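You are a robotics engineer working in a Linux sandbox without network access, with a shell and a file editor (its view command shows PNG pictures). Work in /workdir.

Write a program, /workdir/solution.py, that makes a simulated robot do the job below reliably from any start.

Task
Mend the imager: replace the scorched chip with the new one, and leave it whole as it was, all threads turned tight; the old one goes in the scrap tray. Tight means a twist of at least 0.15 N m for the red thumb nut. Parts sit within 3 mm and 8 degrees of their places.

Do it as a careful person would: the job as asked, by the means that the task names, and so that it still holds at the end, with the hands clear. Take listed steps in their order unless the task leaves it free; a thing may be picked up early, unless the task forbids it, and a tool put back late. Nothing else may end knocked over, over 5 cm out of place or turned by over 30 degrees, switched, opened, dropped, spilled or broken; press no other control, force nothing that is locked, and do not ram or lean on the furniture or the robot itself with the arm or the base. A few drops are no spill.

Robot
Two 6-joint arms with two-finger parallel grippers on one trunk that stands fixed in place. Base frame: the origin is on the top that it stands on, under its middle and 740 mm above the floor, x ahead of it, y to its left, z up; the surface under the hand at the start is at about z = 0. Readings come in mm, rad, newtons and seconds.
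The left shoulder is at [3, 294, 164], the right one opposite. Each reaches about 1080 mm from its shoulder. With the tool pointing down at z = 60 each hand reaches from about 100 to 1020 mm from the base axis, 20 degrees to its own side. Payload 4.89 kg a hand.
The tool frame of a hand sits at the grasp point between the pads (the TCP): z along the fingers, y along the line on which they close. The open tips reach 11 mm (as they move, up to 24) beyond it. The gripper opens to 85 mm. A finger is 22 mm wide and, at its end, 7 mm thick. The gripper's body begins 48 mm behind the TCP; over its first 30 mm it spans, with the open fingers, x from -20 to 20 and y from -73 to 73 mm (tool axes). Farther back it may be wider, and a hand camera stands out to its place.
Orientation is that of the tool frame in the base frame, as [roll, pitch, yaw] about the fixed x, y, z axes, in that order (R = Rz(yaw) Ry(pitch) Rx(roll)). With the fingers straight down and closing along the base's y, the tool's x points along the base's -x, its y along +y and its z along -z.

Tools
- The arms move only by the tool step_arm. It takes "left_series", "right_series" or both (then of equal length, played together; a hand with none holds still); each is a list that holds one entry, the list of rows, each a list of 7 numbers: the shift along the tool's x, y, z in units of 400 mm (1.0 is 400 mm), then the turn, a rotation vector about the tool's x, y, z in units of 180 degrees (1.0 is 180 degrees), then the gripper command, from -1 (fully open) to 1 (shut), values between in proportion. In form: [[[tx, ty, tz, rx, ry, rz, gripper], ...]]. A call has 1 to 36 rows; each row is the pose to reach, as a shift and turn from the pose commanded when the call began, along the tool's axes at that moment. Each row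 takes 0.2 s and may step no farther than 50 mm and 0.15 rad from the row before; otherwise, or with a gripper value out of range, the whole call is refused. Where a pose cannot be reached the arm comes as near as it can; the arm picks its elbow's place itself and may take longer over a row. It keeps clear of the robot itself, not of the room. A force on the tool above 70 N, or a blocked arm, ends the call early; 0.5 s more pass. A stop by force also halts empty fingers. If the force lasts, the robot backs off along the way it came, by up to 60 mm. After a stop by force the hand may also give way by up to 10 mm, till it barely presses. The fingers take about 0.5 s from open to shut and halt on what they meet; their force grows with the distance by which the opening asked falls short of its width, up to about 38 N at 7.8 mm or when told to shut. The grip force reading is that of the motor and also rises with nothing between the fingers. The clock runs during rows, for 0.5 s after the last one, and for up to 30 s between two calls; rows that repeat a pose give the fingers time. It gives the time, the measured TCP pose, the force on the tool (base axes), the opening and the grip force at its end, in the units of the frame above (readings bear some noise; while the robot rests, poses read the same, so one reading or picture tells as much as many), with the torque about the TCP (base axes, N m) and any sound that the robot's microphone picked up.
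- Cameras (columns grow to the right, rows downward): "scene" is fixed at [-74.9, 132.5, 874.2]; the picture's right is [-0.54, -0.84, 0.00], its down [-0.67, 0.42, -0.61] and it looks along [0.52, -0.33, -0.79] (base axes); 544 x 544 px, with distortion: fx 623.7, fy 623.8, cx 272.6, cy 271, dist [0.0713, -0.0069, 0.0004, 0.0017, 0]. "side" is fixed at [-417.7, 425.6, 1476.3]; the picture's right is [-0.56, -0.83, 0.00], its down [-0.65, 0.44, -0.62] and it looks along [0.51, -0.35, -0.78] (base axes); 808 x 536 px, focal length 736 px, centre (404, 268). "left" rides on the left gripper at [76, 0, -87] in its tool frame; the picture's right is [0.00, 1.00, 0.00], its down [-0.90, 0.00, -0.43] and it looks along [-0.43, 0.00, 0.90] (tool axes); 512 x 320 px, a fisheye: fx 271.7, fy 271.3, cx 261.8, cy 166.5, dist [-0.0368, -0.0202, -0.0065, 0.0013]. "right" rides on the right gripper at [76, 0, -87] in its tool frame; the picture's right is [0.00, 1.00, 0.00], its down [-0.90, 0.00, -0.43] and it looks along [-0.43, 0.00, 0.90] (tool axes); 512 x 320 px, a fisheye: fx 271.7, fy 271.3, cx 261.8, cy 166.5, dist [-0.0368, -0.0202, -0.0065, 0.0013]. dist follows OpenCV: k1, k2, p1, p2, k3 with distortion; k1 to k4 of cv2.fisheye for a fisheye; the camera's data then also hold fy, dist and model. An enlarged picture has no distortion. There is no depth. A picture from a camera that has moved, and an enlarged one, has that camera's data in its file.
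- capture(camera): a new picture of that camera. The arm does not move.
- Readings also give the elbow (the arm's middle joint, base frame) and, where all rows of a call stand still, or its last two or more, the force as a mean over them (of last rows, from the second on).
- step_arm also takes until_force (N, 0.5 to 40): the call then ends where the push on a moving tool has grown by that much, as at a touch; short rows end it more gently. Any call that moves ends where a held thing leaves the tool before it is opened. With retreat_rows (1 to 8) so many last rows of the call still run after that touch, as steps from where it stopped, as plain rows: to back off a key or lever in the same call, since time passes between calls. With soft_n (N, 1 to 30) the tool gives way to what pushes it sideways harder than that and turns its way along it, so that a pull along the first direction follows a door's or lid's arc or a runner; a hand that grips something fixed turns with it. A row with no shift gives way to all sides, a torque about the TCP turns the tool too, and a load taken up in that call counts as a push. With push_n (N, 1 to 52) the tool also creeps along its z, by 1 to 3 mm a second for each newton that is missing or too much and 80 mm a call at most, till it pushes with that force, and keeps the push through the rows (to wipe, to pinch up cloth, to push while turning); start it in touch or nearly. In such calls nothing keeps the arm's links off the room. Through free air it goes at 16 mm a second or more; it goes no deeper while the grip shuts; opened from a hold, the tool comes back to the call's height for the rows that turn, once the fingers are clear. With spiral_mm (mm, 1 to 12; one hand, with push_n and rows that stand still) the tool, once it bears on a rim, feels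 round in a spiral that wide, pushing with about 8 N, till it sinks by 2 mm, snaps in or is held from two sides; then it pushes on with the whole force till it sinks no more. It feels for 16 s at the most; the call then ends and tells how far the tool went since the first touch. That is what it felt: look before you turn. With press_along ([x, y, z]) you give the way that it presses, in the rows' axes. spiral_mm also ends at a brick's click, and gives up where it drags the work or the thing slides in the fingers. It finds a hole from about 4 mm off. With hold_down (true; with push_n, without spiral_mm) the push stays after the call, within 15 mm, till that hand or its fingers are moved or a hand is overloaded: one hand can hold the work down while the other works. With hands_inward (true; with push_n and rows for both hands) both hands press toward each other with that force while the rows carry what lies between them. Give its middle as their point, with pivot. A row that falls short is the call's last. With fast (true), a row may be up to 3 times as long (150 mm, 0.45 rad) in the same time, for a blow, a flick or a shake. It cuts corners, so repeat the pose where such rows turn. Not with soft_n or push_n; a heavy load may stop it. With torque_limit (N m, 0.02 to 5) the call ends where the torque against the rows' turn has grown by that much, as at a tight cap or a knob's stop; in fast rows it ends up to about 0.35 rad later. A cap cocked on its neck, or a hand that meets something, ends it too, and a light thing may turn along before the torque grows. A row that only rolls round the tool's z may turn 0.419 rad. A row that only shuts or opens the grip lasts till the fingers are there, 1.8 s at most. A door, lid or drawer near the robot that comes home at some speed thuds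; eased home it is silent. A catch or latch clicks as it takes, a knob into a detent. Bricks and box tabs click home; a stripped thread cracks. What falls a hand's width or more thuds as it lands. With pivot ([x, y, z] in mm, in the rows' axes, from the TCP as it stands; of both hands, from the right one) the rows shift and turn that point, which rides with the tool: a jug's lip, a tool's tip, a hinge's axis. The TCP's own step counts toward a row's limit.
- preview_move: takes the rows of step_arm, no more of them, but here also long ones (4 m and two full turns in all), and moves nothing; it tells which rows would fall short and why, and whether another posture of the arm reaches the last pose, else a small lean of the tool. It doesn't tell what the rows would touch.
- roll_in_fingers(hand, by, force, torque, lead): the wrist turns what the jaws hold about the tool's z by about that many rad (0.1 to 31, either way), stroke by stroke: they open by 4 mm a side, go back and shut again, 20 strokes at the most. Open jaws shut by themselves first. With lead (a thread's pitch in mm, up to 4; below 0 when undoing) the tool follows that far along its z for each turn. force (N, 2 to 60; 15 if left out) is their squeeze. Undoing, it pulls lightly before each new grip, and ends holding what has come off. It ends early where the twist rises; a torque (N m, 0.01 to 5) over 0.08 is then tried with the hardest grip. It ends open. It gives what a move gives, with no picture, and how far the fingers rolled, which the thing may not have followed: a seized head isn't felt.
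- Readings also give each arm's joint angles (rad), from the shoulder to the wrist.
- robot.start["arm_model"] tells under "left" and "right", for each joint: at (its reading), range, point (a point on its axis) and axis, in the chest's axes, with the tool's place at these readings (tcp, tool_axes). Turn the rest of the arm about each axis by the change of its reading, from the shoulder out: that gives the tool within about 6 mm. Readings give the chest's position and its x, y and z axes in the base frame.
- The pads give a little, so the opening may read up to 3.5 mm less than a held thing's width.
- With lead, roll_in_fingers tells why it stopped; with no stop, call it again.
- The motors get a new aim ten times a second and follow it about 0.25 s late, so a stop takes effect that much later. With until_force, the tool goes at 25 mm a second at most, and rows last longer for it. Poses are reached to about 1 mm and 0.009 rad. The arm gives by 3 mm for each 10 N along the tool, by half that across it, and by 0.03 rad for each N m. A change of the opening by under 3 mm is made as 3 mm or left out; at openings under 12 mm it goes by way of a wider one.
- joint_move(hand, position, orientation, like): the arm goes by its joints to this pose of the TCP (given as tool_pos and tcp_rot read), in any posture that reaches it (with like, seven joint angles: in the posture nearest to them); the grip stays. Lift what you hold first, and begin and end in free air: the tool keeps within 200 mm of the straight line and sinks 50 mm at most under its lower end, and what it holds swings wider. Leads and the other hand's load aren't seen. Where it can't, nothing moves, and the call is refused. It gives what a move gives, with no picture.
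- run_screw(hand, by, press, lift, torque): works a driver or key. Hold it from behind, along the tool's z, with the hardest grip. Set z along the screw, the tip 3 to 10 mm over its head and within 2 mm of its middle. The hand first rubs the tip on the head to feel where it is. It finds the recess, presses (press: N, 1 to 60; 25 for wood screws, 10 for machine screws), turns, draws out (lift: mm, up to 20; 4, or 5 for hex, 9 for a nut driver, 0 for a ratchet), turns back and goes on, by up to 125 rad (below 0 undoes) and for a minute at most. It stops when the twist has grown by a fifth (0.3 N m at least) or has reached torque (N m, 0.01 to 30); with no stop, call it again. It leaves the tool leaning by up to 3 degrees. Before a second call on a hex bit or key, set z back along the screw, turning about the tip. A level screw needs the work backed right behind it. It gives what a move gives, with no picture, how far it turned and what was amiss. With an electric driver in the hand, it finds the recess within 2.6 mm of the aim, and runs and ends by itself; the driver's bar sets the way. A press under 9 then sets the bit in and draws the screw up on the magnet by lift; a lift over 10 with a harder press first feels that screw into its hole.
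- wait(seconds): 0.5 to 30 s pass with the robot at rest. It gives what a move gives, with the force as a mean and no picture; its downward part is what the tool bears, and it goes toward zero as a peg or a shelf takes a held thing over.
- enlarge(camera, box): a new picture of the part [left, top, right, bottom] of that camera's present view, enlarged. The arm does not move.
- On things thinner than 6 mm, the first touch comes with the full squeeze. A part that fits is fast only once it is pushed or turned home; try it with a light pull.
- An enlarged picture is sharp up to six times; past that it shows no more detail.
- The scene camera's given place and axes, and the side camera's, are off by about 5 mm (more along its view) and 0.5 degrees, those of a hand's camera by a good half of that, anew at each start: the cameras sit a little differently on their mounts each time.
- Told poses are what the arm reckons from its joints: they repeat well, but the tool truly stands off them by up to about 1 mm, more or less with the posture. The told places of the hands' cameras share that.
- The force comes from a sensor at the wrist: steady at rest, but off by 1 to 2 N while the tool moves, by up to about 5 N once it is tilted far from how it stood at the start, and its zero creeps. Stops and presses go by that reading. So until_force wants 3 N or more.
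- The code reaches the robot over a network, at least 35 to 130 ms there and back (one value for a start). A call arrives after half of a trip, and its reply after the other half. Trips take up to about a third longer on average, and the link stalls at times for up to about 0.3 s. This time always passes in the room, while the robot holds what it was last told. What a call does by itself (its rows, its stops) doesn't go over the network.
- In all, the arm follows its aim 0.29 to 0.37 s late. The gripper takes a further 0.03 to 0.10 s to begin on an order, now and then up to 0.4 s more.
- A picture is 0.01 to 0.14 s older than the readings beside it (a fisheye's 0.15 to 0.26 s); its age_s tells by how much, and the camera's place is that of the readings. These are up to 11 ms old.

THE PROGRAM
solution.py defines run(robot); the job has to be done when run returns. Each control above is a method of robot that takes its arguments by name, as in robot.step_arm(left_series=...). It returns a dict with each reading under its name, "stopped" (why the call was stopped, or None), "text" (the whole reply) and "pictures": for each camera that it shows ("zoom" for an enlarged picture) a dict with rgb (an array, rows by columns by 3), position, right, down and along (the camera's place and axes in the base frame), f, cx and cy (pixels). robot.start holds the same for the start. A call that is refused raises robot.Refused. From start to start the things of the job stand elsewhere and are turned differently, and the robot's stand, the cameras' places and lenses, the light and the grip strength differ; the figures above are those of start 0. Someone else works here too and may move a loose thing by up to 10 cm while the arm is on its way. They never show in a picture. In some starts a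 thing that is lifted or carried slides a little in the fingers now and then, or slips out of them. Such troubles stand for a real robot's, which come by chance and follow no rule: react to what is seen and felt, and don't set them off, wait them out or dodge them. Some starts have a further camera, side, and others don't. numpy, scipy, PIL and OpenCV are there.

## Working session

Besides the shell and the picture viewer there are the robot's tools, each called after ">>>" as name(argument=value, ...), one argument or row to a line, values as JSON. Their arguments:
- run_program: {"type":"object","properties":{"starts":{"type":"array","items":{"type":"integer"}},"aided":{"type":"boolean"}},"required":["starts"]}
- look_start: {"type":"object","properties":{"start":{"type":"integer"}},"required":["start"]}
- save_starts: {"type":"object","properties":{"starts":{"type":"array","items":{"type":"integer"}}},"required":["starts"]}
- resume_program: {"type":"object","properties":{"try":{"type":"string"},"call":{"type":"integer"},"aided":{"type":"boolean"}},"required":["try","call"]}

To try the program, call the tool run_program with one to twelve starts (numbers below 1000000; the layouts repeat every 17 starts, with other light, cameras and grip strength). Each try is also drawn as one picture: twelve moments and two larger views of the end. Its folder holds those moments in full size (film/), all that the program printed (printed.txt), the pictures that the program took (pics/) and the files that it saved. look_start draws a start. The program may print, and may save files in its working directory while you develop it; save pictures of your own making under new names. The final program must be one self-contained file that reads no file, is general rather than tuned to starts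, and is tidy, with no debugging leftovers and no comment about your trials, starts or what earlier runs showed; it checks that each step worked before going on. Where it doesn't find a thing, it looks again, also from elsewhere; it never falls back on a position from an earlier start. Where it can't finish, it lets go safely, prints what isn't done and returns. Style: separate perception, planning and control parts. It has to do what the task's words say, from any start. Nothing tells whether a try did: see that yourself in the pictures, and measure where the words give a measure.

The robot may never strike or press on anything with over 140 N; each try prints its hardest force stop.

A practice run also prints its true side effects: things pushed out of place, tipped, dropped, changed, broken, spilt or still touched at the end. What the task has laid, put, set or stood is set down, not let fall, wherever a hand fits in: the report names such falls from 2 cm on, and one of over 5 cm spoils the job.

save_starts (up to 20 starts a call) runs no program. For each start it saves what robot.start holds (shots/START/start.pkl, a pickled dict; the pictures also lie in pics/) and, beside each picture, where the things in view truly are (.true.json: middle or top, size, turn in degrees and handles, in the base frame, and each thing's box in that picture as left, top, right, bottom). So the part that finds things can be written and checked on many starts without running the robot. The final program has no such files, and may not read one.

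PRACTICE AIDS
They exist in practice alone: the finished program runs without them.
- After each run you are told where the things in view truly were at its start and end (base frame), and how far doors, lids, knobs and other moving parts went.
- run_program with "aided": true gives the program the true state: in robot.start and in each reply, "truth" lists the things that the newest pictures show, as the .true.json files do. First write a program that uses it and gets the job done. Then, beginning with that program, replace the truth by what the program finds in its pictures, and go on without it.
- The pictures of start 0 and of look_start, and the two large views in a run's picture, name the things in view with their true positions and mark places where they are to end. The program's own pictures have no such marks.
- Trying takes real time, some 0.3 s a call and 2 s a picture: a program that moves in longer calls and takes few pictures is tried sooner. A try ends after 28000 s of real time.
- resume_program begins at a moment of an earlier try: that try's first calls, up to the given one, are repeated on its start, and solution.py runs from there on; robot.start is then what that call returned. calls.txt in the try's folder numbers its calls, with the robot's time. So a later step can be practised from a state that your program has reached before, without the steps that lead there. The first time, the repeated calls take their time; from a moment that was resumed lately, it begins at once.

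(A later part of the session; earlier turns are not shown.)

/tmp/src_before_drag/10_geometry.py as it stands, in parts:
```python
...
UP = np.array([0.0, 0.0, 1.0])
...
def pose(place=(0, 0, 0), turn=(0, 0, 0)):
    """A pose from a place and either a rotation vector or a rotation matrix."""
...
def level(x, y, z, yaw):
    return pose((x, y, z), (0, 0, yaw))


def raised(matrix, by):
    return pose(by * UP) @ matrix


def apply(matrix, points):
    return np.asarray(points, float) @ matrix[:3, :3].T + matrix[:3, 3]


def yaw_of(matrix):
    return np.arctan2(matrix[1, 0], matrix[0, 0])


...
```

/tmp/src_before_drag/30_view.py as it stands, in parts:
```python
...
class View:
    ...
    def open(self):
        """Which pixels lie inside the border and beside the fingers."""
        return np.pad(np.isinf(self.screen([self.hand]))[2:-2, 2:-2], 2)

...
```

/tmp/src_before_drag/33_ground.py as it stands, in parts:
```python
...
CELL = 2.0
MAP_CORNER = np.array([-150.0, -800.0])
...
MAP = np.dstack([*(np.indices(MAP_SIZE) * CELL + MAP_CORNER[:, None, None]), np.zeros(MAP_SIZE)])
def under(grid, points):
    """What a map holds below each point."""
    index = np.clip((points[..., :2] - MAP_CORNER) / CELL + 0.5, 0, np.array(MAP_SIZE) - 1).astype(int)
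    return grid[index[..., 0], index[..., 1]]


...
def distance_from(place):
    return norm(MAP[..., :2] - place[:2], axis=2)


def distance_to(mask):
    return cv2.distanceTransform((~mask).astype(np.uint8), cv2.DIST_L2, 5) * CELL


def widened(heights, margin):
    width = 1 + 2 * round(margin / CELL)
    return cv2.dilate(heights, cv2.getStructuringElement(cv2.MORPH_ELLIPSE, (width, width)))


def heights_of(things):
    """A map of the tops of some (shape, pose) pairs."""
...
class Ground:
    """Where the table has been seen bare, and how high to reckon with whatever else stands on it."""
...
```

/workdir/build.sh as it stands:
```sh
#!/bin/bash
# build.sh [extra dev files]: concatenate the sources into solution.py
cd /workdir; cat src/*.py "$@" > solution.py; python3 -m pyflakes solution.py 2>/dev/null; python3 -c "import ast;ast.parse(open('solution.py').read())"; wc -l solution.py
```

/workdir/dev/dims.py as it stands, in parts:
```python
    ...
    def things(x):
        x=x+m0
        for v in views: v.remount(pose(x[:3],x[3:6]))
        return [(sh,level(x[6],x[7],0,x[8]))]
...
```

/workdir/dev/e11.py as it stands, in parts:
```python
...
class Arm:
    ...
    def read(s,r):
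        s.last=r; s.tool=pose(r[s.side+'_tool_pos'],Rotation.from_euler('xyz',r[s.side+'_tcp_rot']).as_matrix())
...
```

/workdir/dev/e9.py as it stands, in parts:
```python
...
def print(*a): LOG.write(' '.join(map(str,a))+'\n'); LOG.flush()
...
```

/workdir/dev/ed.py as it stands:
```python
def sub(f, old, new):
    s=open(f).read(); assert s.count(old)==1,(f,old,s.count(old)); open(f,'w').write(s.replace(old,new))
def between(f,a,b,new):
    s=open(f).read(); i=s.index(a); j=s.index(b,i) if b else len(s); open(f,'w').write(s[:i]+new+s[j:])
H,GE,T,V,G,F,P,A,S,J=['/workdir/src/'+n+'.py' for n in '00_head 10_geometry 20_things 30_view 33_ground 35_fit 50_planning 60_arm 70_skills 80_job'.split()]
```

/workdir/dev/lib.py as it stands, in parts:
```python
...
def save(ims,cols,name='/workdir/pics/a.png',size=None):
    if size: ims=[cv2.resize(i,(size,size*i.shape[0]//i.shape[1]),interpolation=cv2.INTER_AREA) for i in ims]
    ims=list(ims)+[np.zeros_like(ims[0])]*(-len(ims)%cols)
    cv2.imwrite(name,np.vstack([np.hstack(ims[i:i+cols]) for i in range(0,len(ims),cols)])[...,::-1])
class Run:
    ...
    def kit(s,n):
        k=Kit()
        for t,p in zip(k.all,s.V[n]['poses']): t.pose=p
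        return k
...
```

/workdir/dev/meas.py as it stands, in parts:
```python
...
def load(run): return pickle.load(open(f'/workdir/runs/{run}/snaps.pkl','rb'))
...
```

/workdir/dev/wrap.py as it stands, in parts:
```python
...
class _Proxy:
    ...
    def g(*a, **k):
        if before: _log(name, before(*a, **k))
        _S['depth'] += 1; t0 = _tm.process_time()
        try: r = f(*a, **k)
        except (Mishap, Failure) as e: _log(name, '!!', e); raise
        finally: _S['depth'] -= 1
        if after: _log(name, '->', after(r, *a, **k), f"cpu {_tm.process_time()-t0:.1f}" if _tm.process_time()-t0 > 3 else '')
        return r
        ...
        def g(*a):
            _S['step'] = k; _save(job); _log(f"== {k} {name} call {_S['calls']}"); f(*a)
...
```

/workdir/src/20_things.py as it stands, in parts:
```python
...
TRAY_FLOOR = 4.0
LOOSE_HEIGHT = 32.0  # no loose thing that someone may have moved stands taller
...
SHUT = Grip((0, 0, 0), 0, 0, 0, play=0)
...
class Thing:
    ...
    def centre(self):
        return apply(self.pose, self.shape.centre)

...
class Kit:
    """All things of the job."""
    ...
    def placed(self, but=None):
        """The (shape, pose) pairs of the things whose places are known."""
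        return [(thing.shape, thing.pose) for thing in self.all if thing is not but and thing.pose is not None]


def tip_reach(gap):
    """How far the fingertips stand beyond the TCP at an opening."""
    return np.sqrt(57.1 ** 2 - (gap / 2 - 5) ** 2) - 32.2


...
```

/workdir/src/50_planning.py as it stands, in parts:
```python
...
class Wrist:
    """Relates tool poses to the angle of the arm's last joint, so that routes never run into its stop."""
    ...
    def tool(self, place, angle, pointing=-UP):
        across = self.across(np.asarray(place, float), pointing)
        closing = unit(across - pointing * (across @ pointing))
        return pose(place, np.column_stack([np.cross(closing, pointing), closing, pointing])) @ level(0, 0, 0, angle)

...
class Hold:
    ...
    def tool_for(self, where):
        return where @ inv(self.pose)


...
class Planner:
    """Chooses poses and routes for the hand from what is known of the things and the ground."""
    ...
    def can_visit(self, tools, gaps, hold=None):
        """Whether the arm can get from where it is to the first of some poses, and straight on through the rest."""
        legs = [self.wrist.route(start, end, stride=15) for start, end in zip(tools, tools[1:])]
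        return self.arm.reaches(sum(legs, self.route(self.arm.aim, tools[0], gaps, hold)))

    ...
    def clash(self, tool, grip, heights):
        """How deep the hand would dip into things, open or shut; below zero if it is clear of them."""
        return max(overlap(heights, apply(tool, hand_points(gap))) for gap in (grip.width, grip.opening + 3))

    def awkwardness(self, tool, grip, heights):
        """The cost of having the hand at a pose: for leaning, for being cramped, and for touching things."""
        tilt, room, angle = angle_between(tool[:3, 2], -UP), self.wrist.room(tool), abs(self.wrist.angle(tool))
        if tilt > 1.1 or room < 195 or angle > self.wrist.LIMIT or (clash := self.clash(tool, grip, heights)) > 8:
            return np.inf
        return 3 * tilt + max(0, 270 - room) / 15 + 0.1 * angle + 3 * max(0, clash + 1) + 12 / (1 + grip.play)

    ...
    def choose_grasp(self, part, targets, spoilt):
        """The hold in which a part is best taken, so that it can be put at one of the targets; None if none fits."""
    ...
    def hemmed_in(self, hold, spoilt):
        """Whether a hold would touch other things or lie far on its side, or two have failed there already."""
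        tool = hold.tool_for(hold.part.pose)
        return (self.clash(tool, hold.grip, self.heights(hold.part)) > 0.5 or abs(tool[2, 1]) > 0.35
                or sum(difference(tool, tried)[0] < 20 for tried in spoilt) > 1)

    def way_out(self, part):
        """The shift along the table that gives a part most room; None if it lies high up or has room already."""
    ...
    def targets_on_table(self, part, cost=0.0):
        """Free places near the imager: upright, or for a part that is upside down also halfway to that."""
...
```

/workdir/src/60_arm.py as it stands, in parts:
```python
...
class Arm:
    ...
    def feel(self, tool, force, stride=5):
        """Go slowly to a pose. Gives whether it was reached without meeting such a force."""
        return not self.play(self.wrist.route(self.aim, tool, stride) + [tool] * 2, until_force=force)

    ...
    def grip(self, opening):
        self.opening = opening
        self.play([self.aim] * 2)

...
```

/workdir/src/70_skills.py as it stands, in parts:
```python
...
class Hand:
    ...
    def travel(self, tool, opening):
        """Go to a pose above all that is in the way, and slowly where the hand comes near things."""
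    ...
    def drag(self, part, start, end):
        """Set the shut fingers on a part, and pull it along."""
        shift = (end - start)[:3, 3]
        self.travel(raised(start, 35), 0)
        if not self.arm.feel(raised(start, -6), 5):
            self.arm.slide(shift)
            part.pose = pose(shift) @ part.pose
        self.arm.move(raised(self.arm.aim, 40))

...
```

```bash
cd /workdir; cat > dev/tmp.py <<'E'
exec(open('/workdir/dev/ed.py').read())
between(P,"    def way_out(","    def choose_target",'''    def ways_out(self, part):
        """Shifts along the table that give a part more room, the best first."""
        heights, outline = self.heights(part), apply(part.pose, part.shape.lines[:, :3])
        walls, taken = widened(heights, 2) - 2, heights > TRAY_FLOOR
        room = np.minimum(distance_to(taken), 30) - distance_to(~taken)
        ways = []
        for angle in yaw_of(part.pose) + np.arange(16) * np.pi / 8:
            shifts = np.arange(0, 141, 4)[:, None] * (np.cos(angle), np.sin(angle), 0)
            outlines = outline + shifts[:, None]
            snags = np.maximum.accumulate((under(walls, outlines) > outline[:, 2]).sum(1))
            worth = (under(room, outlines).min(1) - 0.05 * norm(shifts, axis=1))[snags < snags[0] + 3]
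            ways.append((worth.max() - worth[0], shifts[worth.argmax()]))
        return [shift for gain, shift in sorted(ways, key=lambda way: -way[0]) if gain > 3 and outline[:, 2].min() < 12]

    def choose_drag(self, part):
        """The poses between which the shut fingers can drag a part into the open by its top; None if they cannot."""
        heights = self.heights(part)
        starts = [self.wrist.tool(part.centre + tip_reach(0) * UP, angle) for angle in np.arange(-2.4, 2.5, 0.3)]
        for shift in self.ways_out(part):
            costs = [sum(self.awkwardness(pose(share * shift) @ start, SHUT, heights) for share in np.linspace(0, 1, 8))
                     for start in starts]
            for k in np.argsort(costs)[:3]:
                start, end = starts[k], pose(shift) @ starts[k]
                if np.isfinite(costs[k]) and self.can_visit([raised(start, 40), start, end, raised(end, 40)], [0]):
                    return start, end
        return None

''')
between(P,'''        """Free places near the imager''',"        costs[free < 10]",'''        """Free places near the imager, best such that the part need not be carried over other things.

        It is put upright, or if it is upside down also halfway to that.
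        """
        imager, heights = self.kit.housing.pose, self.heights(part)
        free = distance_to((heights > 0) | self.ground.barred) - part.shape.radius
        littered = distance_to((heights > 0) & (heights < LOOSE_HEIGHT + 4)) < 25
        crossing = np.mean([under(littered, MAP + share * (imager[:3, 3] - MAP)) for share in np.arange(0, 1, 0.1)], 0)
        reach = distance_from(self.wrist.base)
        costs = (distance_from(imager[:3, 3]) * (1 + 1.5 * crossing) + 8 * np.maximum(0, 30 - free)
                 + 4 * np.maximum(0, np.abs(reach - 455) - 165)
                 + 8 * np.maximum(0, 130 - distance_to(self.ground.tall))) / 200
''')
E
python3 dev/tmp.py
cat > dev/t_park.py <<'E'
exec(open('/workdir/dev/lib.py').read())
ims=[]
for run in sys.argv[1:]:
    st=pickle.load(open(f"/workdir/shots/{int(run.split('start')[1])%17}/start.pkl",'rb'))
    class FA: wrist=Wrist(st['arm_model']['right'])
    d=pickle.load(open(f'/workdir/runs/{run}/state01.pkl','rb')); kit=Kit(); g=Ground(FA.wrist.base); g.__dict__.update(d['ground'])
    for t,p in zip(kit.all,d['poses']): t.pose=p
    pl=Planner(FA,kit,g); t0=time.time()
    for part in [*kit.nuts,*kit.stack[::-1]]: part.pose=min(pl.targets_on_table(part),key=lambda t:t.cost).pose
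    H=pl.heights(); im=np.dstack([np.clip(g.strange*.9,0,255),g.barred*60,(g.strange>5)*120]).astype('u1'); im[heights_of(kit.placed())>0]=(255,255,0)
    for i,part in enumerate([*kit.nuts,*kit.stack[::-1]]):
        a,b=[tuple(((p[1::-1]-MAP_CORNER[::-1])/CELL).astype(int).tolist()) for p in (kit.housing.centre,part.centre)]; cv2.line(im,a,b,(0,255,255))
    ims.append(im[::-1,::-1].copy()); print(run,f'{(time.time()-t0)/6:.2f}s',[p.centre[:2].round().tolist() for p in [*kit.nuts,*kit.stack[::-1]]])
save(ims,3,size=440)
E
python3 dev/t_park.py 025_start4 025_start6 025_start7 025_start11 025_start16 025_start18
```

```text
025_start4 0.13s [[216.0, -146.0], [246.0, -36.0], [116.0, -136.0], [234.0, -220.0], [524.0, -352.0], [348.0, -418.0]]
025_start6 0.14s [[122.0, -136.0], [316.0, -234.0], [200.0, 60.0], [340.0, -338.0], [460.0, -412.0], [124.0, -226.0]]
025_start7 0.13s [[162.0, -68.0], [138.0, -112.0], [64.0, -168.0], [332.0, -512.0], [522.0, -348.0], [454.0, -428.0]]
025_start11 0.13s [[320.0, -294.0], [140.0, -110.0], [68.0, -166.0], [526.0, -202.0], [320.0, -508.0], [128.0, -22.0]]
025_start16 0.13s [[140.0, -106.0], [98.0, -150.0], [326.0, -512.0], [132.0, -18.0], [556.0, -210.0], [106.0, -224.0]]
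025_start18 0.13s [[258.0, -206.0], [50.0, -164.0], [350.0, -484.0], [-32.0, -124.0], [134.0, 56.0], [146.0, -242.0]]
```

View /workdir/pics/a.png

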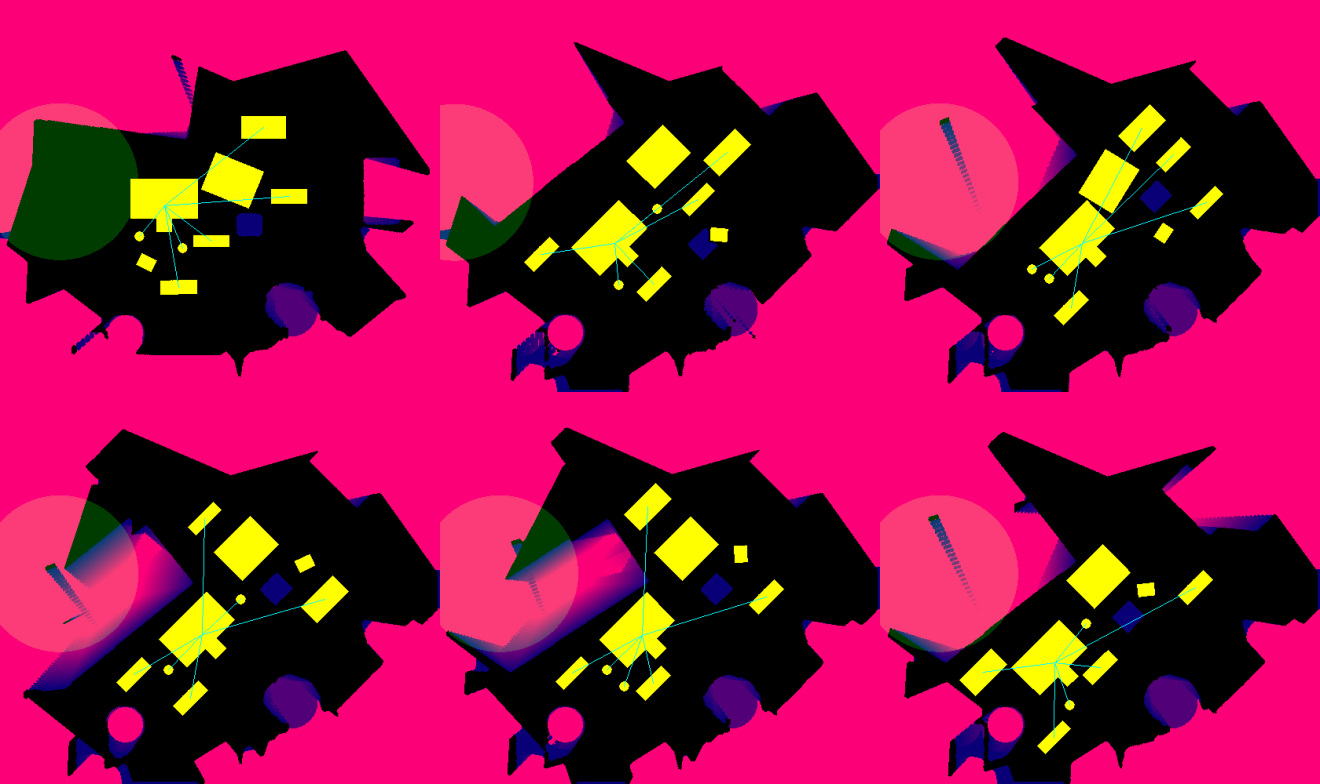

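```bash
cd /workdir; cat > dev/tmp.py <<'E'
exec(open('/workdir/dev/ed.py').read())
old=open('/tmp/src_before_drag/50_planning.py').read()
a=old.index('        """Free places near the imager'); b=old.index("        costs[free < 10]")
between(P,'''        """Free places near the imager''',"        costs[free < 10]",old[a:b])
E
python3 dev/tmp.py; python3 dev/t_park.py 025_start4 025_start6 025_start7 025_start11 025_start16 025_start18
cat > dev/tmp.py <<'E'
exec(open('/workdir/dev/lib.py').read())
st=pickle.load(open('/workdir/shots/6/start.pkl','rb'))
class FA: wrist=Wrist(st['arm_model']['right'])
d=pickle.load(open('/workdir/runs/025_start6/state09.pkl','rb')); kit=Kit(); g=Ground(FA.wrist.base); g.__dict__.update(d['ground'])
for t,p in zip(kit.all,d['poses']): t.pose=p
pl=Planner(FA,kit,g); pl.can_visit=lambda *a:True
def rep(part):
    t0=time.time(); w=pl.choose_drag(part); h=pl.choose_grasp(part,pl.targets_on_table(part),[])
    print(P(part.pose),[s.round()[:2].tolist() for s in pl.ways_out(part)][:4], w and (P(w[0]),P(w[1])), h and (P(h.tool_for(part.pose)),h.grip.play,h.grip.pinch,pl.hemmed_in(h,[])),f'{time.time()-t0:.1f}s')
rep(kit.frame)
for s in (1,-1):
    kit.frame.pose=level(383.9,-259.5,12.4,np.radians(135))@pose(turn=(s*np.radians(44.5),0,0)); rep(kit.frame)
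kit.frame.pose=level(337.9,-197.3,4.4,np.radians(-76))@pose(turn=(0,0.09,0)); rep(kit.frame)
kit.frame.pose=kit.tray.pose@level(0,-26,4,0); kit.old_chip.pose=None; rep(kit.frame)
kit.frame.pose=kit.housing.pose@level(0,56,4,0)@pose(turn=(-0.2,0,0)); rep(kit.frame)
kit.frame.pose=kit.housing.pose@level(0,45,26,0)@pose(turn=(-1.2,0,0)); rep(kit.frame)
kit.frame.pose=kit.housing.pose@level(73,0,8,np.pi/2); rep(kit.frame)
E
python3 dev/tmp.py
```

```text
025_start4 0.04s [[242.0, -166.0], [296.0, -234.0], [116.0, -136.0], [516.0, -302.0], [350.0, -430.0], [460.0, -414.0]]
025_start6 0.04s [[122.0, -136.0], [318.0, -230.0], [200.0, 60.0], [338.0, -316.0], [350.0, -450.0], [446.0, -394.0]]
025_start7 0.04s [[164.0, -70.0], [98.0, -148.0], [508.0, -346.0], [454.0, -430.0], [336.0, -514.0], [430.0, -606.0]]
025_start11 0.04s [[320.0, -296.0], [100.0, -148.0], [528.0, -200.0], [334.0, -514.0], [132.0, -42.0], [506.0, -450.0]]
025_start16 0.04s [[140.0, -94.0], [98.0, -148.0], [338.0, -506.0], [534.0, -426.0], [428.0, -612.0], [546.0, -222.0]]
025_start18 0.04s [[258.0, -206.0], [50.0, -164.0], [348.0, -460.0], [438.0, -376.0], [514.0, -304.0], [376.0, -582.0]]
[373.7 -280.0 -0.0 yaw -44 tilt 0.0] [] None ('[373.7 -280.0 27.9 yaw 136 tilt 180.0]', 7, (0, 0, 5), np.True_) 0.5s
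[383.9 -259.5 12.4 yaw 135 tilt 44.5] [[-0.0, -36.0], [-11.0, -26.0], [-140.0, 0.0], [-14.0, -14.0]] None None 0.4s
[383.9 -259.5 12.4 yaw 135 tilt 44.5] [[-0.0, -28.0], [-8.0, -18.0], [20.0, -48.0], [-8.0, -8.0]] ('[381.9 -261.5 39.9 yaw -176 tilt 180.0]', '[381.9 -289.5 39.9 yaw -176 tilt 180.0]') ('[393.9 -298.9 33.5 yaw 143 tilt 134.3]', 7, (-34, 0, 5), np.True_) 0.5s
[337.9 -197.3 4.4 yaw -76 tilt 5.2] [[21.0, 138.0], [66.0, 110.0], [3.0, -2.0], [5.0, -6.0]] ('[338.0 -197.6 33.1 yaw -112 tilt 180.0]', '[358.7 -59.2 33.1 yaw -112 tilt 180.0]') ('[338.4 -199.5 29.2 yaw -76 tilt 174.8]', 16, (0, 0, 5), False) 1.1s
[468.0 -218.4 4.0 yaw 135 tilt 0.0] [] None None 0.3s
[281.6 -72.3 4.0 yaw -45 tilt 11.5] [[31.0, 31.0], [44.0, 18.0], [18.0, 44.0], [64.0, 0.0]] ('[282.2 -71.8 32.6 yaw -141 tilt 180.0]', '[313.3 -40.6 32.6 yaw -141 tilt 180.0]') None 0.3s
[273.9 -80.1 26.0 yaw -45 tilt 68.8] [[31.0, 31.0], [44.0, 18.0], [18.0, 44.0], [64.0, 0.0]] None None 0.3s
[293.8 -163.5 8.0 yaw 45 tilt 0.0] [[-90.0, -91.0], [88.0, 88.0], [118.0, 49.0], [76.0, 0.0]] ('[293.8 -163.5 36.7 yaw 136 tilt 180.0]', '[203.4 -254.1 36.7 yaw 136 tilt 180.0]') None 0.3s
```

```bash
cd /workdir; cp dev/tmp.py dev/t_drag.py; cat > dev/tmp.py <<'E'
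exec(open('/workdir/dev/ed.py').read())
sub(P,"heights > TRAY_FLOOR\n","heights > TRAY_FLOOR + 1\n")
between(P,"    def choose_drag(","    def choose_target",'''    def choose_drag(self, part):
        """The poses between which the shut fingers can drag a part into the open by its top; None if they cannot."""
        heights, spots = self.heights(part), apply(part.pose, [part.shape.centre, *part.skin])
        starts = [self.wrist.tool(spot + (tip_reach(0) + 4) * UP, angle)
                  for spot in sorted(spots, key=lambda spot: norm(spot - part.centre))
                  for angle in sorted(np.arange(-2.4, 2.5, 0.3), key=abs)]
        for shift in self.ways_out(part):
            for start in starts:
                end = raised(pose(shift) @ start, min(0, tip_reach(0) + 9 - start[2, 3]))
                if all(self.clash(tool, SHUT, heights) < 0 for tool in np.linspace(start, end, 12)):
                    if self.can_visit([raised(start, 40), start, end, raised(end, 40)], [0]):
                        return start, end
                    break
        return None

''')
sub(S,'''        shift = (end - start)[:3, 3]
        self.travel(raised(start, 35), 0)
        if not self.arm.feel(raised(start, -6), 5):''','''        shift = (end - start)[:3, 3] * (1, 1, 0)
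        self.travel(raised(start, 35), 0)
        if not self.arm.feel(raised(start, -9), 5):''')
E
python3 dev/tmp.py; python3 dev/t_drag.py
```

```text
[373.7 -280.0 -0.0 yaw -44 tilt 0.0] [] None ('[373.7 -280.0 27.9 yaw 136 tilt 180.0]', 7, (0, 0, 5), np.True_) 0.5s
[383.9 -259.5 12.4 yaw 135 tilt 44.5] [[-0.0, -36.0], [-11.0, -26.0], [-140.0, 0.0], [-14.0, -14.0]] ('[391.6 -274.4 51.6 yaw -178 tilt 180.0]', '[391.6 -310.4 33.7 yaw -178 tilt 180.0]') None 0.3s
[383.9 -259.5 12.4 yaw 135 tilt 44.5] [[-0.0, -28.0], [-8.0, -18.0], [20.0, -48.0], [-8.0, -8.0]] ('[381.9 -261.5 43.9 yaw -176 tilt 180.0]', '[381.9 -289.5 33.7 yaw -176 tilt 180.0]') ('[393.9 -298.9 33.5 yaw 143 tilt 134.3]', 7, (-34, 0, 5), np.True_) 0.5s
[337.9 -197.3 4.4 yaw -76 tilt 5.2] [[66.0, 110.0], [21.0, 138.0], [3.0, -2.0], [5.0, -6.0]] ('[338.0 -197.6 37.1 yaw -163 tilt 180.0]', '[403.9 -87.9 33.7 yaw -163 tilt 180.0]') ('[338.4 -199.5 29.2 yaw -76 tilt 174.8]', 16, (0, 0, 5), False) 1.1s
[468.0 -218.4 4.0 yaw 135 tilt 0.0] [[-11.0, -11.0], [-11.0, -5.0], [-5.0, -11.0], [-0.0, -12.0]] ('[468.0 -218.4 36.7 yaw -171 tilt 180.0]', '[456.6 -229.7 33.7 yaw -171 tilt 180.0]') None 0.3s
[281.6 -72.3 4.0 yaw -45 tilt 11.5] [[31.0, 31.0], [44.0, 18.0], [18.0, 44.0], [64.0, 0.0]] ('[278.5 -52.8 34.4 yaw -139 tilt 180.0]', '[309.6 -21.7 33.7 yaw -139 tilt 180.0]') None 0.3s
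[273.9 -80.1 26.0 yaw -45 tilt 68.8] [[31.0, 31.0], [44.0, 18.0], [18.0, 44.0], [64.0, 0.0]] ('[268.0 -63.4 45.9 yaw -139 tilt 180.0]', '[299.1 -32.2 33.7 yaw -139 tilt 180.0]') None 0.2s
[293.8 -163.5 8.0 yaw 45 tilt 0.0] [[-90.0, -91.0], [88.0, 88.0], [118.0, 49.0], [76.0, 0.0]] ('[290.3 -182.6 40.7 yaw 150 tilt 180.0]', '[199.9 -273.2 33.7 yaw 150 tilt 180.0]') None 0.3s
```

```bash
cd /workdir; cat > dev/tmp.py <<'E'
exec(open('/workdir/dev/t_drag.py').read().split('def rep')[0])
part=kit.frame; heights, outline = pl.heights(part), apply(part.pose, part.shape.lines[:, :3])
walls, taken = widened(heights, 2) - 2, heights > TRAY_FLOOR + 1
room = np.minimum(distance_to(taken), 30) - distance_to(~taken)
angle=yaw_of(part.pose); shifts = np.arange(0, 181, 12)[:, None] * (np.cos(angle), np.sin(angle), 0); outlines = outline + shifts[:, None]
print((under(walls, outlines) > outline[:, 2]).sum(1), under(room, outlines).min(1).round(), P(kit.board.pose))
E
python3 dev/tmp.py
```

```text
[0 0 0 0 0 0 0 0 0 0 0 0 0 0 0 0] [14. 14. 14. 14. 14. 14. 14. 14. 14. 14. 14. 14. 18. 27. 30. 30.] [352.5 -448.2 0.0 yaw -45 tilt 0.0]
```

```bash
cd /workdir; sed -i 's/np.arange(0, 141, 4)/np.arange(0, 181, 4)/' src/50_planning.py; python3 dev/t_drag.py | head -1; ./build.sh dev/wrap.py; cat dev/summ.py
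```

```text
[373.7 -280.0 -0.0 yaw -44 tilt 0.0] [[119.0, -113.0]] ('[373.7 -280.0 32.7 yaw -179 tilt 180.0]', '[492.2 -393.3 32.7 yaw -179 tilt 180.0]') ('[373.7 -280.0 27.9 yaw 136 tilt 180.0]', 7, (0, 0, 5), np.True_) 0.5s
1830 solution.py
import sys,re,glob
# prints the unusual lines of logs
for d in sorted(glob.glob('/workdir/runs/'+sys.argv[1]+'*')):
    L=open(d+'/log.txt').read().split('\n'); print('#####',d.split('/')[-1],L[-2][:40])
    for l in L:
        m=re.search(r' m (\d\.\d\d)',l); e=re.search(r'err \[(.*?)\]',l)
        bad=('!!' in l and 'pick' not in l) or 'preview no' in l or ('STOP' in l) or (m and float(m[1])<0.7) or (e and max(abs(float(x)) for x in e[1].split())>1.9) or 'Trace' in l or 'Error' in l
        if bad: print(re.sub(r'stopped in row \d+ \(right hand\): ','',re.sub(' +',' ',l))[:150])
```

>>> run_program(
  starts=[12,221,313,337,6,303],
  aided=true,
)

```text
start 12: the program ran to its end; ended at 1209 s after 674 calls; force stops 0; side effects: none; picture: runs/034_start12/film.png
truly, at the start (base frame, mm): new chip middle [234.0, -338.0, 5.0], turned -101.0 degrees; chip driver board middle [242.0, -182.0, 76.0], turned -45.0 degrees; backing plate middle [242.0, -182.0, 76.0], turned -45.0 degrees; finned chip cooler middle [242.0, -182.0, 90.0], turned -45.0 degrees; red thumb nut middle [216.0, -156.0, 101.0], turned -45.0 degrees; red thumb nut middle [268.0, -209.0, 101.0], turned -45.0 degrees; scrap tray top [449.0, -308.0, 4.0], turned -45.0 degrees; chip carrier middle [346.0, -382.0, 6.0], turned -45.0 degrees; imager leaflet middle [305.0, 86.0, 133.0], turned -46.0 degrees; scrap tray middle [449.0, -308.0, 13.0], turned -45.0 degrees
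truly, at the end (base frame, mm): new chip middle [242.0, -183.0, 57.0], turned 135.0 degrees; chip driver board middle [242.0, -182.0, 77.0], turned -45.0 degrees; backing plate middle [242.0, -182.0, 76.0], turned -45.0 degrees; finned chip cooler middle [241.0, -183.0, 90.0], turned -45.0 degrees; red thumb nut middle [216.0, -156.0, 101.0], turned 101.0 degrees; red thumb nut middle [268.0, -209.0, 101.0], turned 51.0 degrees; scorched chip middle [448.0, -308.0, 9.0], turned -15.0 degrees; scrap tray top [449.0, -308.0, 4.0], turned -45.0 degrees; imager leaflet middle [305.0, 86.0, 133.0], turned -46.0 degrees; chip carrier middle [346.0, -382.0, 6.0], turned -45.0 degrees; scrap tray middle [449.0, -308.0, 13.0], turned -45.0 degrees
The imager is mended.

start 221: the program ran to its end; ended at 1113 s after 645 calls; force stops 0; side effects: none; picture: runs/034_start221/film.png
truly, at the start (base frame, mm): new chip middle [271.0, -152.0, 9.0], turned 52.0 degrees; chip driver board middle [342.0, -100.0, 76.0], turned -90.0 degrees; backing plate middle [342.0, -100.0, 76.0], turned -90.0 degrees; finned chip cooler middle [342.0, -100.0, 90.0], turned -90.0 degrees; red thumb nut middle [342.0, -63.0, 101.0], turned -90.0 degrees; red thumb nut middle [342.0, -137.0, 101.0], turned -90.0 degrees; scrap tray top [400.0, -335.0, 4.0], turned -90.0 degrees; imager leaflet middle [643.0, -51.0, 133.0], turned -82.0 degrees; scrap tray middle [400.0, -335.0, 13.0], turned -90.0 degrees; chip carrier middle [275.0, -315.0, 6.0], turned -90.0 degrees
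truly, at the end (base frame, mm): new chip middle [342.0, -100.0, 57.0], turned 90.0 degrees; chip driver board middle [343.0, -100.0, 77.0], turned -90.0 degrees; backing plate middle [342.0, -100.0, 76.0], turned -90.0 degrees; finned chip cooler middle [342.0, -100.0, 90.0], turned -90.0 degrees; red thumb nut middle [342.0, -63.0, 101.0], turned 70.0 degrees; red thumb nut middle [342.0, -137.0, 101.0], turned 40.0 degrees; scorched chip middle [401.0, -335.0, 9.0], turned -180.0 degrees; scrap tray top [400.0, -335.0, 4.0], turned -90.0 degrees; imager leaflet middle [643.0, -51.0, 133.0], turned -82.0 degrees; chip carrier middle [275.0, -315.0, 6.0], turned -90.0 degrees; scrap tray middle [400.0, -335.0, 13.0], turned -90.0 degrees
backing plate: the fingers did not close on the part; trying again
The imager is mended.

start 313: the program ran to its end; ended at 1254 s after 718 calls; force stops 0; side effects: none; picture: runs/034_start313/film.png
truly, at the start (base frame, mm): new chip middle [254.0, -403.0, 5.0], turned 146.0 degrees; chip driver board middle [242.0, -182.0, 76.0], turned -45.0 degrees; backing plate middle [242.0, -182.0, 76.0], turned -45.0 degrees; finned chip cooler middle [242.0, -182.0, 90.0], turned -45.0 degrees; red thumb nut middle [216.0, -156.0, 101.0], turned -45.0 degrees; red thumb nut middle [268.0, -209.0, 101.0], turned -45.0 degrees; scrap tray top [387.0, -264.0, 4.0], turned -32.0 degrees; imager leaflet middle [377.0, 33.0, 133.0], turned -46.0 degrees; scrap tray middle [387.0, -264.0, 13.0], turned -32.0 degrees
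truly, at the end (base frame, mm): new chip middle [242.0, -183.0, 57.0], turned 136.0 degrees; chip driver board middle [242.0, -182.0, 77.0], turned -45.0 degrees; backing plate middle [242.0, -182.0, 76.0], turned -45.0 degrees; finned chip cooler middle [242.0, -183.0, 90.0], turned -46.0 degrees; red thumb nut middle [216.0, -156.0, 101.0], turned 104.0 degrees; red thumb nut middle [268.0, -209.0, 101.0], turned 57.0 degrees; scorched chip middle [387.0, -264.0, 9.0], turned -2.0 degrees; scrap tray top [387.0, -264.0, 4.0], turned -32.0 degrees; imager leaflet middle [377.0, 33.0, 133.0], turned -46.0 degrees; scrap tray middle [387.0, -264.0, 13.0], turned -32.0 degrees; chip carrier middle [346.0, -382.0, 6.0], turned -45.0 degrees
backing plate: the fingers did not close on the part; trying again
contact frame: the fingers did not close on the part; trying again
The imager is mended.

start 337: the program ran to its end; ended at 1084 s after 610 calls; force stops 0; side effects: none; picture: runs/034_start337/film.png
truly, at the start (base frame, mm): new chip middle [231.0, -198.0, 10.0], turned 98.0 degrees; chip driver board middle [171.0, -112.0, 76.0], turned -45.0 degrees; backing plate middle [171.0, -112.0, 76.0], turned -45.0 degrees; finned chip cooler middle [171.0, -112.0, 90.0], turned -45.0 degrees; red thumb nut middle [145.0, -86.0, 101.0], turned -45.0 degrees; red thumb nut middle [197.0, -138.0, 101.0], turned -45.0 degrees; scorched chip middle [171.0, -112.0, 57.0], turned -45.0 degrees; scrap tray top [124.0, -258.0, 4.0], turned -40.0 degrees; imager leaflet middle [391.0, 53.0, 133.0], turned -39.0 degrees
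truly, at the end (base frame, mm): new chip middle [171.0, -112.0, 57.0], turned 135.0 degrees; chip driver board middle [171.0, -111.0, 77.0], turned -46.0 degrees; backing plate middle [172.0, -111.0, 76.0], turned -45.0 degrees; finned chip cooler middle [172.0, -112.0, 90.0], turned -45.0 degrees; red thumb nut middle [145.0, -86.0, 101.0], turned 64.0 degrees; red thumb nut middle [197.0, -138.0, 101.0], turned 65.0 degrees; scorched chip middle [124.0, -258.0, 9.0], turned 81.0 degrees; scrap tray top [124.0, -258.0, 4.0], turned -40.0 degrees; scrap tray middle [124.0, -258.0, 13.0], turned -40.0 degrees; imager leaflet middle [391.0, 53.0, 133.0], turned -39.0 degrees; chip carrier middle [276.0, -311.0, 6.0], turned -45.0 degrees
The imager is mended.

start 6: the program ran to its end; ended at 1169 s after 704 calls; force stops 0; side effects: none; picture: runs/034_start6/film.png
truly, at the start (base frame, mm): new chip middle [250.0, -391.0, 11.0], turned 85.0 degrees; chip driver board middle [242.0, -112.0, 76.0], turned -45.0 degrees; backing plate middle [242.0, -112.0, 76.0], turned -45.0 degrees; finned chip cooler middle [242.0, -112.0, 90.0], turned -45.0 degrees; red thumb nut middle [216.0, -86.0, 101.0], turned -45.0 degrees; red thumb nut middle [268.0, -138.0, 101.0], turned -45.0 degrees; scorched chip middle [242.0, -112.0, 57.0], turned -45.0 degrees; scrap tray top [449.0, -237.0, 4.0], turned -45.0 degrees; imager leaflet middle [478.0, 73.0, 133.0], turned -52.0 degrees; scrap tray middle [449.0, -237.0, 13.0], turned -45.0 degrees
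truly, at the end (base frame, mm): new chip middle [242.0, -112.0, 57.0], turned -44.0 degrees; chip driver board middle [242.0, -112.0, 77.0], turned -45.0 degrees; backing plate middle [242.0, -111.0, 76.0], turned -45.0 degrees; finned chip cooler middle [242.0, -111.0, 90.0], turned -45.0 degrees; red thumb nut middle [216.0, -86.0, 101.0], turned 101.0 degrees; red thumb nut middle [268.0, -138.0, 101.0], turned 71.0 degrees; scorched chip middle [450.0, -237.0, 9.0], turned 15.0 degrees; scrap tray top [449.0, -237.0, 4.0], turned -45.0 degrees; imager leaflet middle [478.0, 73.0, 133.0], turned -52.0 degrees; chip carrier middle [227.0, -350.0, 6.0], turned -47.0 degrees; scrap tray middle [449.0, -237.0, 13.0], turned -45.0 degrees
cooler: the fingers did not close on the part; trying again
cooler: the part slipped out of the fingers; trying again
The imager is mended.

start 303: the program ran to its end; ended at 1234 s after 653 calls; force stops 0; side effects: none; picture: runs/034_start303/film.png
truly, at the start (base frame, mm): new chip middle [231.0, -199.0, 10.0], turned 98.0 degrees; chip driver board middle [171.0, -112.0, 76.0], turned -45.0 degrees; backing plate middle [171.0, -112.0, 76.0], turned -45.0 degrees; finned chip cooler middle [171.0, -112.0, 90.0], turned -45.0 degrees; red thumb nut middle [145.0, -86.0, 101.0], turned -45.0 degrees; red thumb nut middle [197.0, -138.0, 101.0], turned -45.0 degrees; scrap tray top [124.0, -258.0, 4.0], turned -40.0 degrees; imager leaflet middle [391.0, 53.0, 133.0], turned -39.0 degrees; chip carrier middle [276.0, -311.0, 6.0], turned -45.0 degrees; scrap tray middle [124.0, -258.0, 13.0], turned -40.0 degrees
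truly, at the end (base frame, mm): new chip middle [171.0, -111.0, 57.0], turned 135.0 degrees; chip driver board middle [171.0, -112.0, 77.0], turned -45.0 degrees; backing plate middle [171.0, -111.0, 76.0], turned -45.0 degrees; finned chip cooler middle [171.0, -111.0, 90.0], turned -45.0 degrees; red thumb nut middle [145.0, -86.0, 101.0], turned 105.0 degrees; red thumb nut middle [197.0, -138.0, 101.0], turned 90.0 degrees; scorched chip middle [124.0, -257.0, 9.0], turned 80.0 degrees; scrap tray top [124.0, -258.0, 4.0], turned -40.0 degrees; scrap tray middle [124.0, -258.0, 13.0], turned -40.0 degrees; imager leaflet middle [391.0, 53.0, 133.0], turned -39.0 degrees; chip carrier middle [276.0, -311.0, 6.0], turned -45.0 degrees
backing plate: the fingers did not close on the part; trying again
new chip: the new chip did not go down into its place; trying again
contact frame: the part slipped out of the fingers; trying again
The imager is mended.
```

```bash
cd /workdir; python3 dev/summ.py 034 | grep -v "the force on the tool changed\|sank and\|torque\|twist" | cut -c1-130 | head -50; grep -h "examine -> \(new\|scorched\)" runs/025_start7/log.txt | cut -c1-110
```

```text
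##### 034_start12 1208.5 END 69.893427937
 67.4 examine -> scrap tray w10 [449.2 -307.3 -0.0 yaw 135 tilt 0.0] m 0.64 err [ 0.2 0.7 -0.5] T yaw -45.0 tilt 0 cpu 4.7
 197.2 find_in_hand -> w15 m 0.61 d [-0.9 -0.1 0.1] [ 0.002 0.009 -0. ] err [ 0.1 -0.5 -0.5] T yaw -38.0 tilt 1 
 328.1 find_in_hand -> w19 m 0.67 d [-0.1 -0.1 0. ] [ 0.003 0.006 -0. ] err [ 0. -0.1 0.1] T yaw -26.0 tilt 0 
 392.3 find_in_hand -> w28 m 0.67 d [ 0.2 -0.3 1.1] [ 0. -0.009 0.003] err [-0.1 -0.9 -1.7] T yaw -45.0 tilt 0 
 400.3 find_in_hand -> w29 m 0.61 d [ 0.6 0.3 -1.3] [ 0.001 -0. 0.001] err [-0.3 0.5 -0.6] T yaw -45.0 tilt 1 
 433.4 find_in_hand -> w33 m 0.46 d [ 0. -0.2 -0.5] [ 0.002 -0.015 0.001] err [ 0.1 -0.1 -0.3] T yaw -45.0 tilt 1 
 518.5 examine -> scrap tray w44 [448.9 -307.4 -0.0 yaw -45 tilt 0.0] m 0.63 err [-0.1 0.6 -0.5] T yaw -45.0 tilt 0 cpu 4.6
 541.1 find_in_hand -> w47 m 0.63 d [-0.2 -0. -0.1] [ 0.001 0.032 -0.002] err [-0.3 -0.4 0.2] T yaw -45.0 tilt 0 
 549.0 find_in_hand -> w48 m 0.56 d [-0.5 0.5 0.6] [ 0.001 -0.022 -0.002] err [ 0. 0.7 -0.8] T yaw -15.0 tilt 2 
 576.2 examine -> scorched chip w53 [448.2 -308.4 4.0 yaw -16 tilt 0.0] m 0.61 err [ 0.2 -0.4 -0.1] T yaw -15.0 tilt 0 cpu 3.2
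 581.2 preview no right hand would fall short: row 4, 5, 6, 7, 8, 9, 10, 11, 12, 13, 14, 15, 16, 17, 18, 19, 20, 21, 22, 23, 24, 2
 581.2 preview no right hand would fall short: row 15, 16, 18, 19 (row 15: the arm would meet the robot's body; short by 26.0 mm a
 581.2 preview no right hand would fall short: row 6, 7, 8, 9, 10, 12, 13, 14, 15 (row 6: the arm would meet the robot's body; sho
 581.2 preview no right hand would fall short: row 15, 16, 18, 19 (row 15: the arm would meet the robot's body; short by 24.0 mm a
 581.2 preview no right hand would fall short: row 6, 7, 8, 9, 10, 12, 13, 14, 15 (row 6: the arm would meet the robot's body; sho
 581.2 preview no right hand would fall short: row 15, 16, 18, 19 (row 15: the arm would meet the robot's body; short by 26.0 mm a
 581.2 preview no right hand would fall short: row 6, 7, 8, 9, 10, 12, 13, 14, 15 (row 6: the arm would meet the robot's body; sho
 581.2 preview no right hand would fall short: row 15, 16, 18, 19 (row 15: the arm would meet the robot's body; short by 22.0 mm a
 581.2 preview no right hand would fall short: row 6, 7, 8, 9, 10, 12, 13, 14, 15 (row 6: the arm would meet the robot's body; sho
 581.2 preview no right hand would fall short: row 15, 16, 18, 19 (row 15: the arm would meet the robot's body; short by 24.0 mm a
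 581.2 preview no right hand would fall short: row 6, 7, 8, 9, 10, 12, 13, 14, 15 (row 6: the arm would meet the robot's body; sho
 581.2 preview no right hand would fall short: row 15, 16, 18, 19 (row 15: the arm would meet the robot's body; short by 22.0 mm a
 581.2 preview no right hand would fall short: row 6, 7, 8, 9, 10, 12, 13, 14, 15 (row 6: the arm would meet the robot's body; sho
 612.9 preview no right hand would fall short: row 16 (row 16: the arm would meet the robot's body; short by 6.0 mm and 0.035 rad;
 653.0 preview no right hand would fall short: row 14, 15, 16 (row 14: the arm would meet the robot's body; short by 5.0 mm and 0.
 719.1 find_in_hand -> w70 m 0.57 d [ 0.9 0.3 -0.7] [-0.002 -0.002 -0.003] err [-0.5 0.4 0.1] T yaw -45.0 tilt 0 
 751.0 find_in_hand -> w74 m 0.52 d [-0.2 0.1 -0.2] [-0.001 0.012 0.003] err [-0.1 -0. 0.3] T yaw -45.0 tilt 0 
 830.0 find_in_hand -> w84 m 0.64 d [ 0.8 0.1 -0.3] [ 0. 0.016 -0. ] err [ 0.2 -0.2 0.1] T yaw -38.0 tilt 0 
 837.3 find_in_hand -> w85 m 0.52 d [-0.6 0. 0.3] [-0. -0.011 0. ] err [-0. 0. -0.2] T yaw -8.0 tilt 1 
 960.7 find_in_hand -> w95 m 0.66 d [ 0. -0. 0.] [ 0.003 0.016 -0. ] err [0.4 0.3 0.1] T yaw -26.0 tilt 0 
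 969.0 find_in_hand -> w96 m 0.60 d [ 0.2 -0.1 0.2] [-0. -0.007 0. ] err [-0.1 0.5 0.3] T yaw 4.0 tilt 1 
##### 034_start221 1112.9 END 63.49692481
 175.7 find_in_hand -> w12 m 0.66 d [-0.7 0. 0.7] [ 0.002 0.013 -0. ] err [ 0.7 -1.1 0.7] T yaw 3.0 tilt 0 
 293.5 find_in_hand -> w15 m 0.66 d [-0.7 -0.1 0.2] [ 0.001 0.01 -0. ] err [ 0.7 -0.4 0.5] T yaw -26.0 tilt 0 
 356.7 close_on !! the fingers did not close on the part
 373.6 find_in_hand -> w27 m 0.68 d [-0.4 -0.3 0.2] [0. 0.02 0.006] err [ 0.8 -0.6 0.8] T yaw -90.0 tilt 0 
 476.9 find_in_hand -> w42 m 0.65 d [-0.1 -0. -1. ] [ 0.001 0.049 -0. ] err [ 0.6 -1.2 1.2] T yaw -90.0 tilt 0 
 553.1 # 306 STOP [342.1, -101.9, 79.0] gap 31.9 F [3.6, -3.3, 7.1] 
 636.8 preview no right hand would fall short: row 13, 14, 15 (row 13: the arm would meet the robot's body; short by 10.0 mm and 0
 645.8 find_in_hand -> w63 m 0.65 d [-0.7 -0.1 0.1] [-0. -0.006 -0. ] err [ 0.8 -0.2 -0.1] T yaw -90.0 tilt 0 
 747.5 find_in_hand -> w78 m 0.66 d [ 0. -0.1 -0.2] [ 0.003 0.015 -0. ] err [ 0.5 -0.9 -0. ] T yaw 2.0 tilt 0 
 868.1 find_in_hand -> w89 m 0.60 d [-0.3 0.1 -0.2] [ 0.001 0.008 -0. ] err [ 1.1 -0.2 0.2] T yaw -27.0 tilt 0 
##### 034_start303 1234.1 END 64.979057398
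 186.6 find_in_hand -> w12 m 0.69 d [ 0.3 -0.2 0.9] [-0.001 0.003 0. ] err [-0.6 -0.3 -0. ] T yaw 3.0 tilt 0 
 309.8 find_in_hand -> w15 m 0.69 d [-0.2 0.3 0.6] [-0. -0. -0.] err [-0.6 -0. -0.1] T yaw -7.0 tilt 0 
 373.4 close_on !! the fingers did not close on the part
 396.0 find_in_hand -> w25 m 0.58 d [ 0.4 -0.1 -0.5] [ 0. -0.005 -0.001] err [-0.9 -0.3 0.7] T yaw -45.0 tilt 0 
 596.5 # 301 STOP [171.1, -113.3, 79.6] gap 32.0 F [7.1, 6.5, 6.0] 
 609.8 # 302 STOP [162.9, -112.1, 81.9] gap 32.0 F [0.0, -3.2, 8.9] 
  68.5 examine -> new chip w10 [254.3 -403.0 0.0 yaw 146 tilt 0.0] m 0.94 err [ 0.3 -0.  -0.1] T yaw 146.0 til
 480.6 examine -> scorched chip w40 [242.0 -181.9 52.5 yaw -44 tilt 3.2] m 0.82 err [-0.  -0.2  0.4] T yaw -45
 513.6 examine -> scorched chip w45 [386.4 -264.0 4.0 yaw -2 tilt 0.0] m 0.84 err [-0.6  0.  -0.1] T yaw -2.0 
 516.5 examine -> new chip w46 [254.2 -402.9 0.0 yaw -34 tilt 0.0] m 0.93 err [ 0.2  0.1 -0.1] T yaw 146.0 til
 535.4 examine -> new chip w48 [199.5 -422.0 0.0 yaw -39 tilt 0.0] m 0.95 err [ 0.5  0.  -0.1] T yaw 141.0 til
 542.5 examine -> new chip w50 [199.2 -422.2 0.0 yaw -39 tilt 0.0] m 0.90 err [ 0.2 -0.2 -0.1] T yaw 141.0 til
 572.5 examine -> new chip w54 [288.5 -324.5 -0.0 yaw -45 tilt 0.0] m 0.91 err [-0.5  0.5 -0.2] T yaw 135.0 ti
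 603.9 examine -> new chip w58 [241.2 -182.4 52.0 yaw -45 tilt 2.0] m 0.89 err [ 0.3  0.5 -0.2] T yaw 135.0 ti
```

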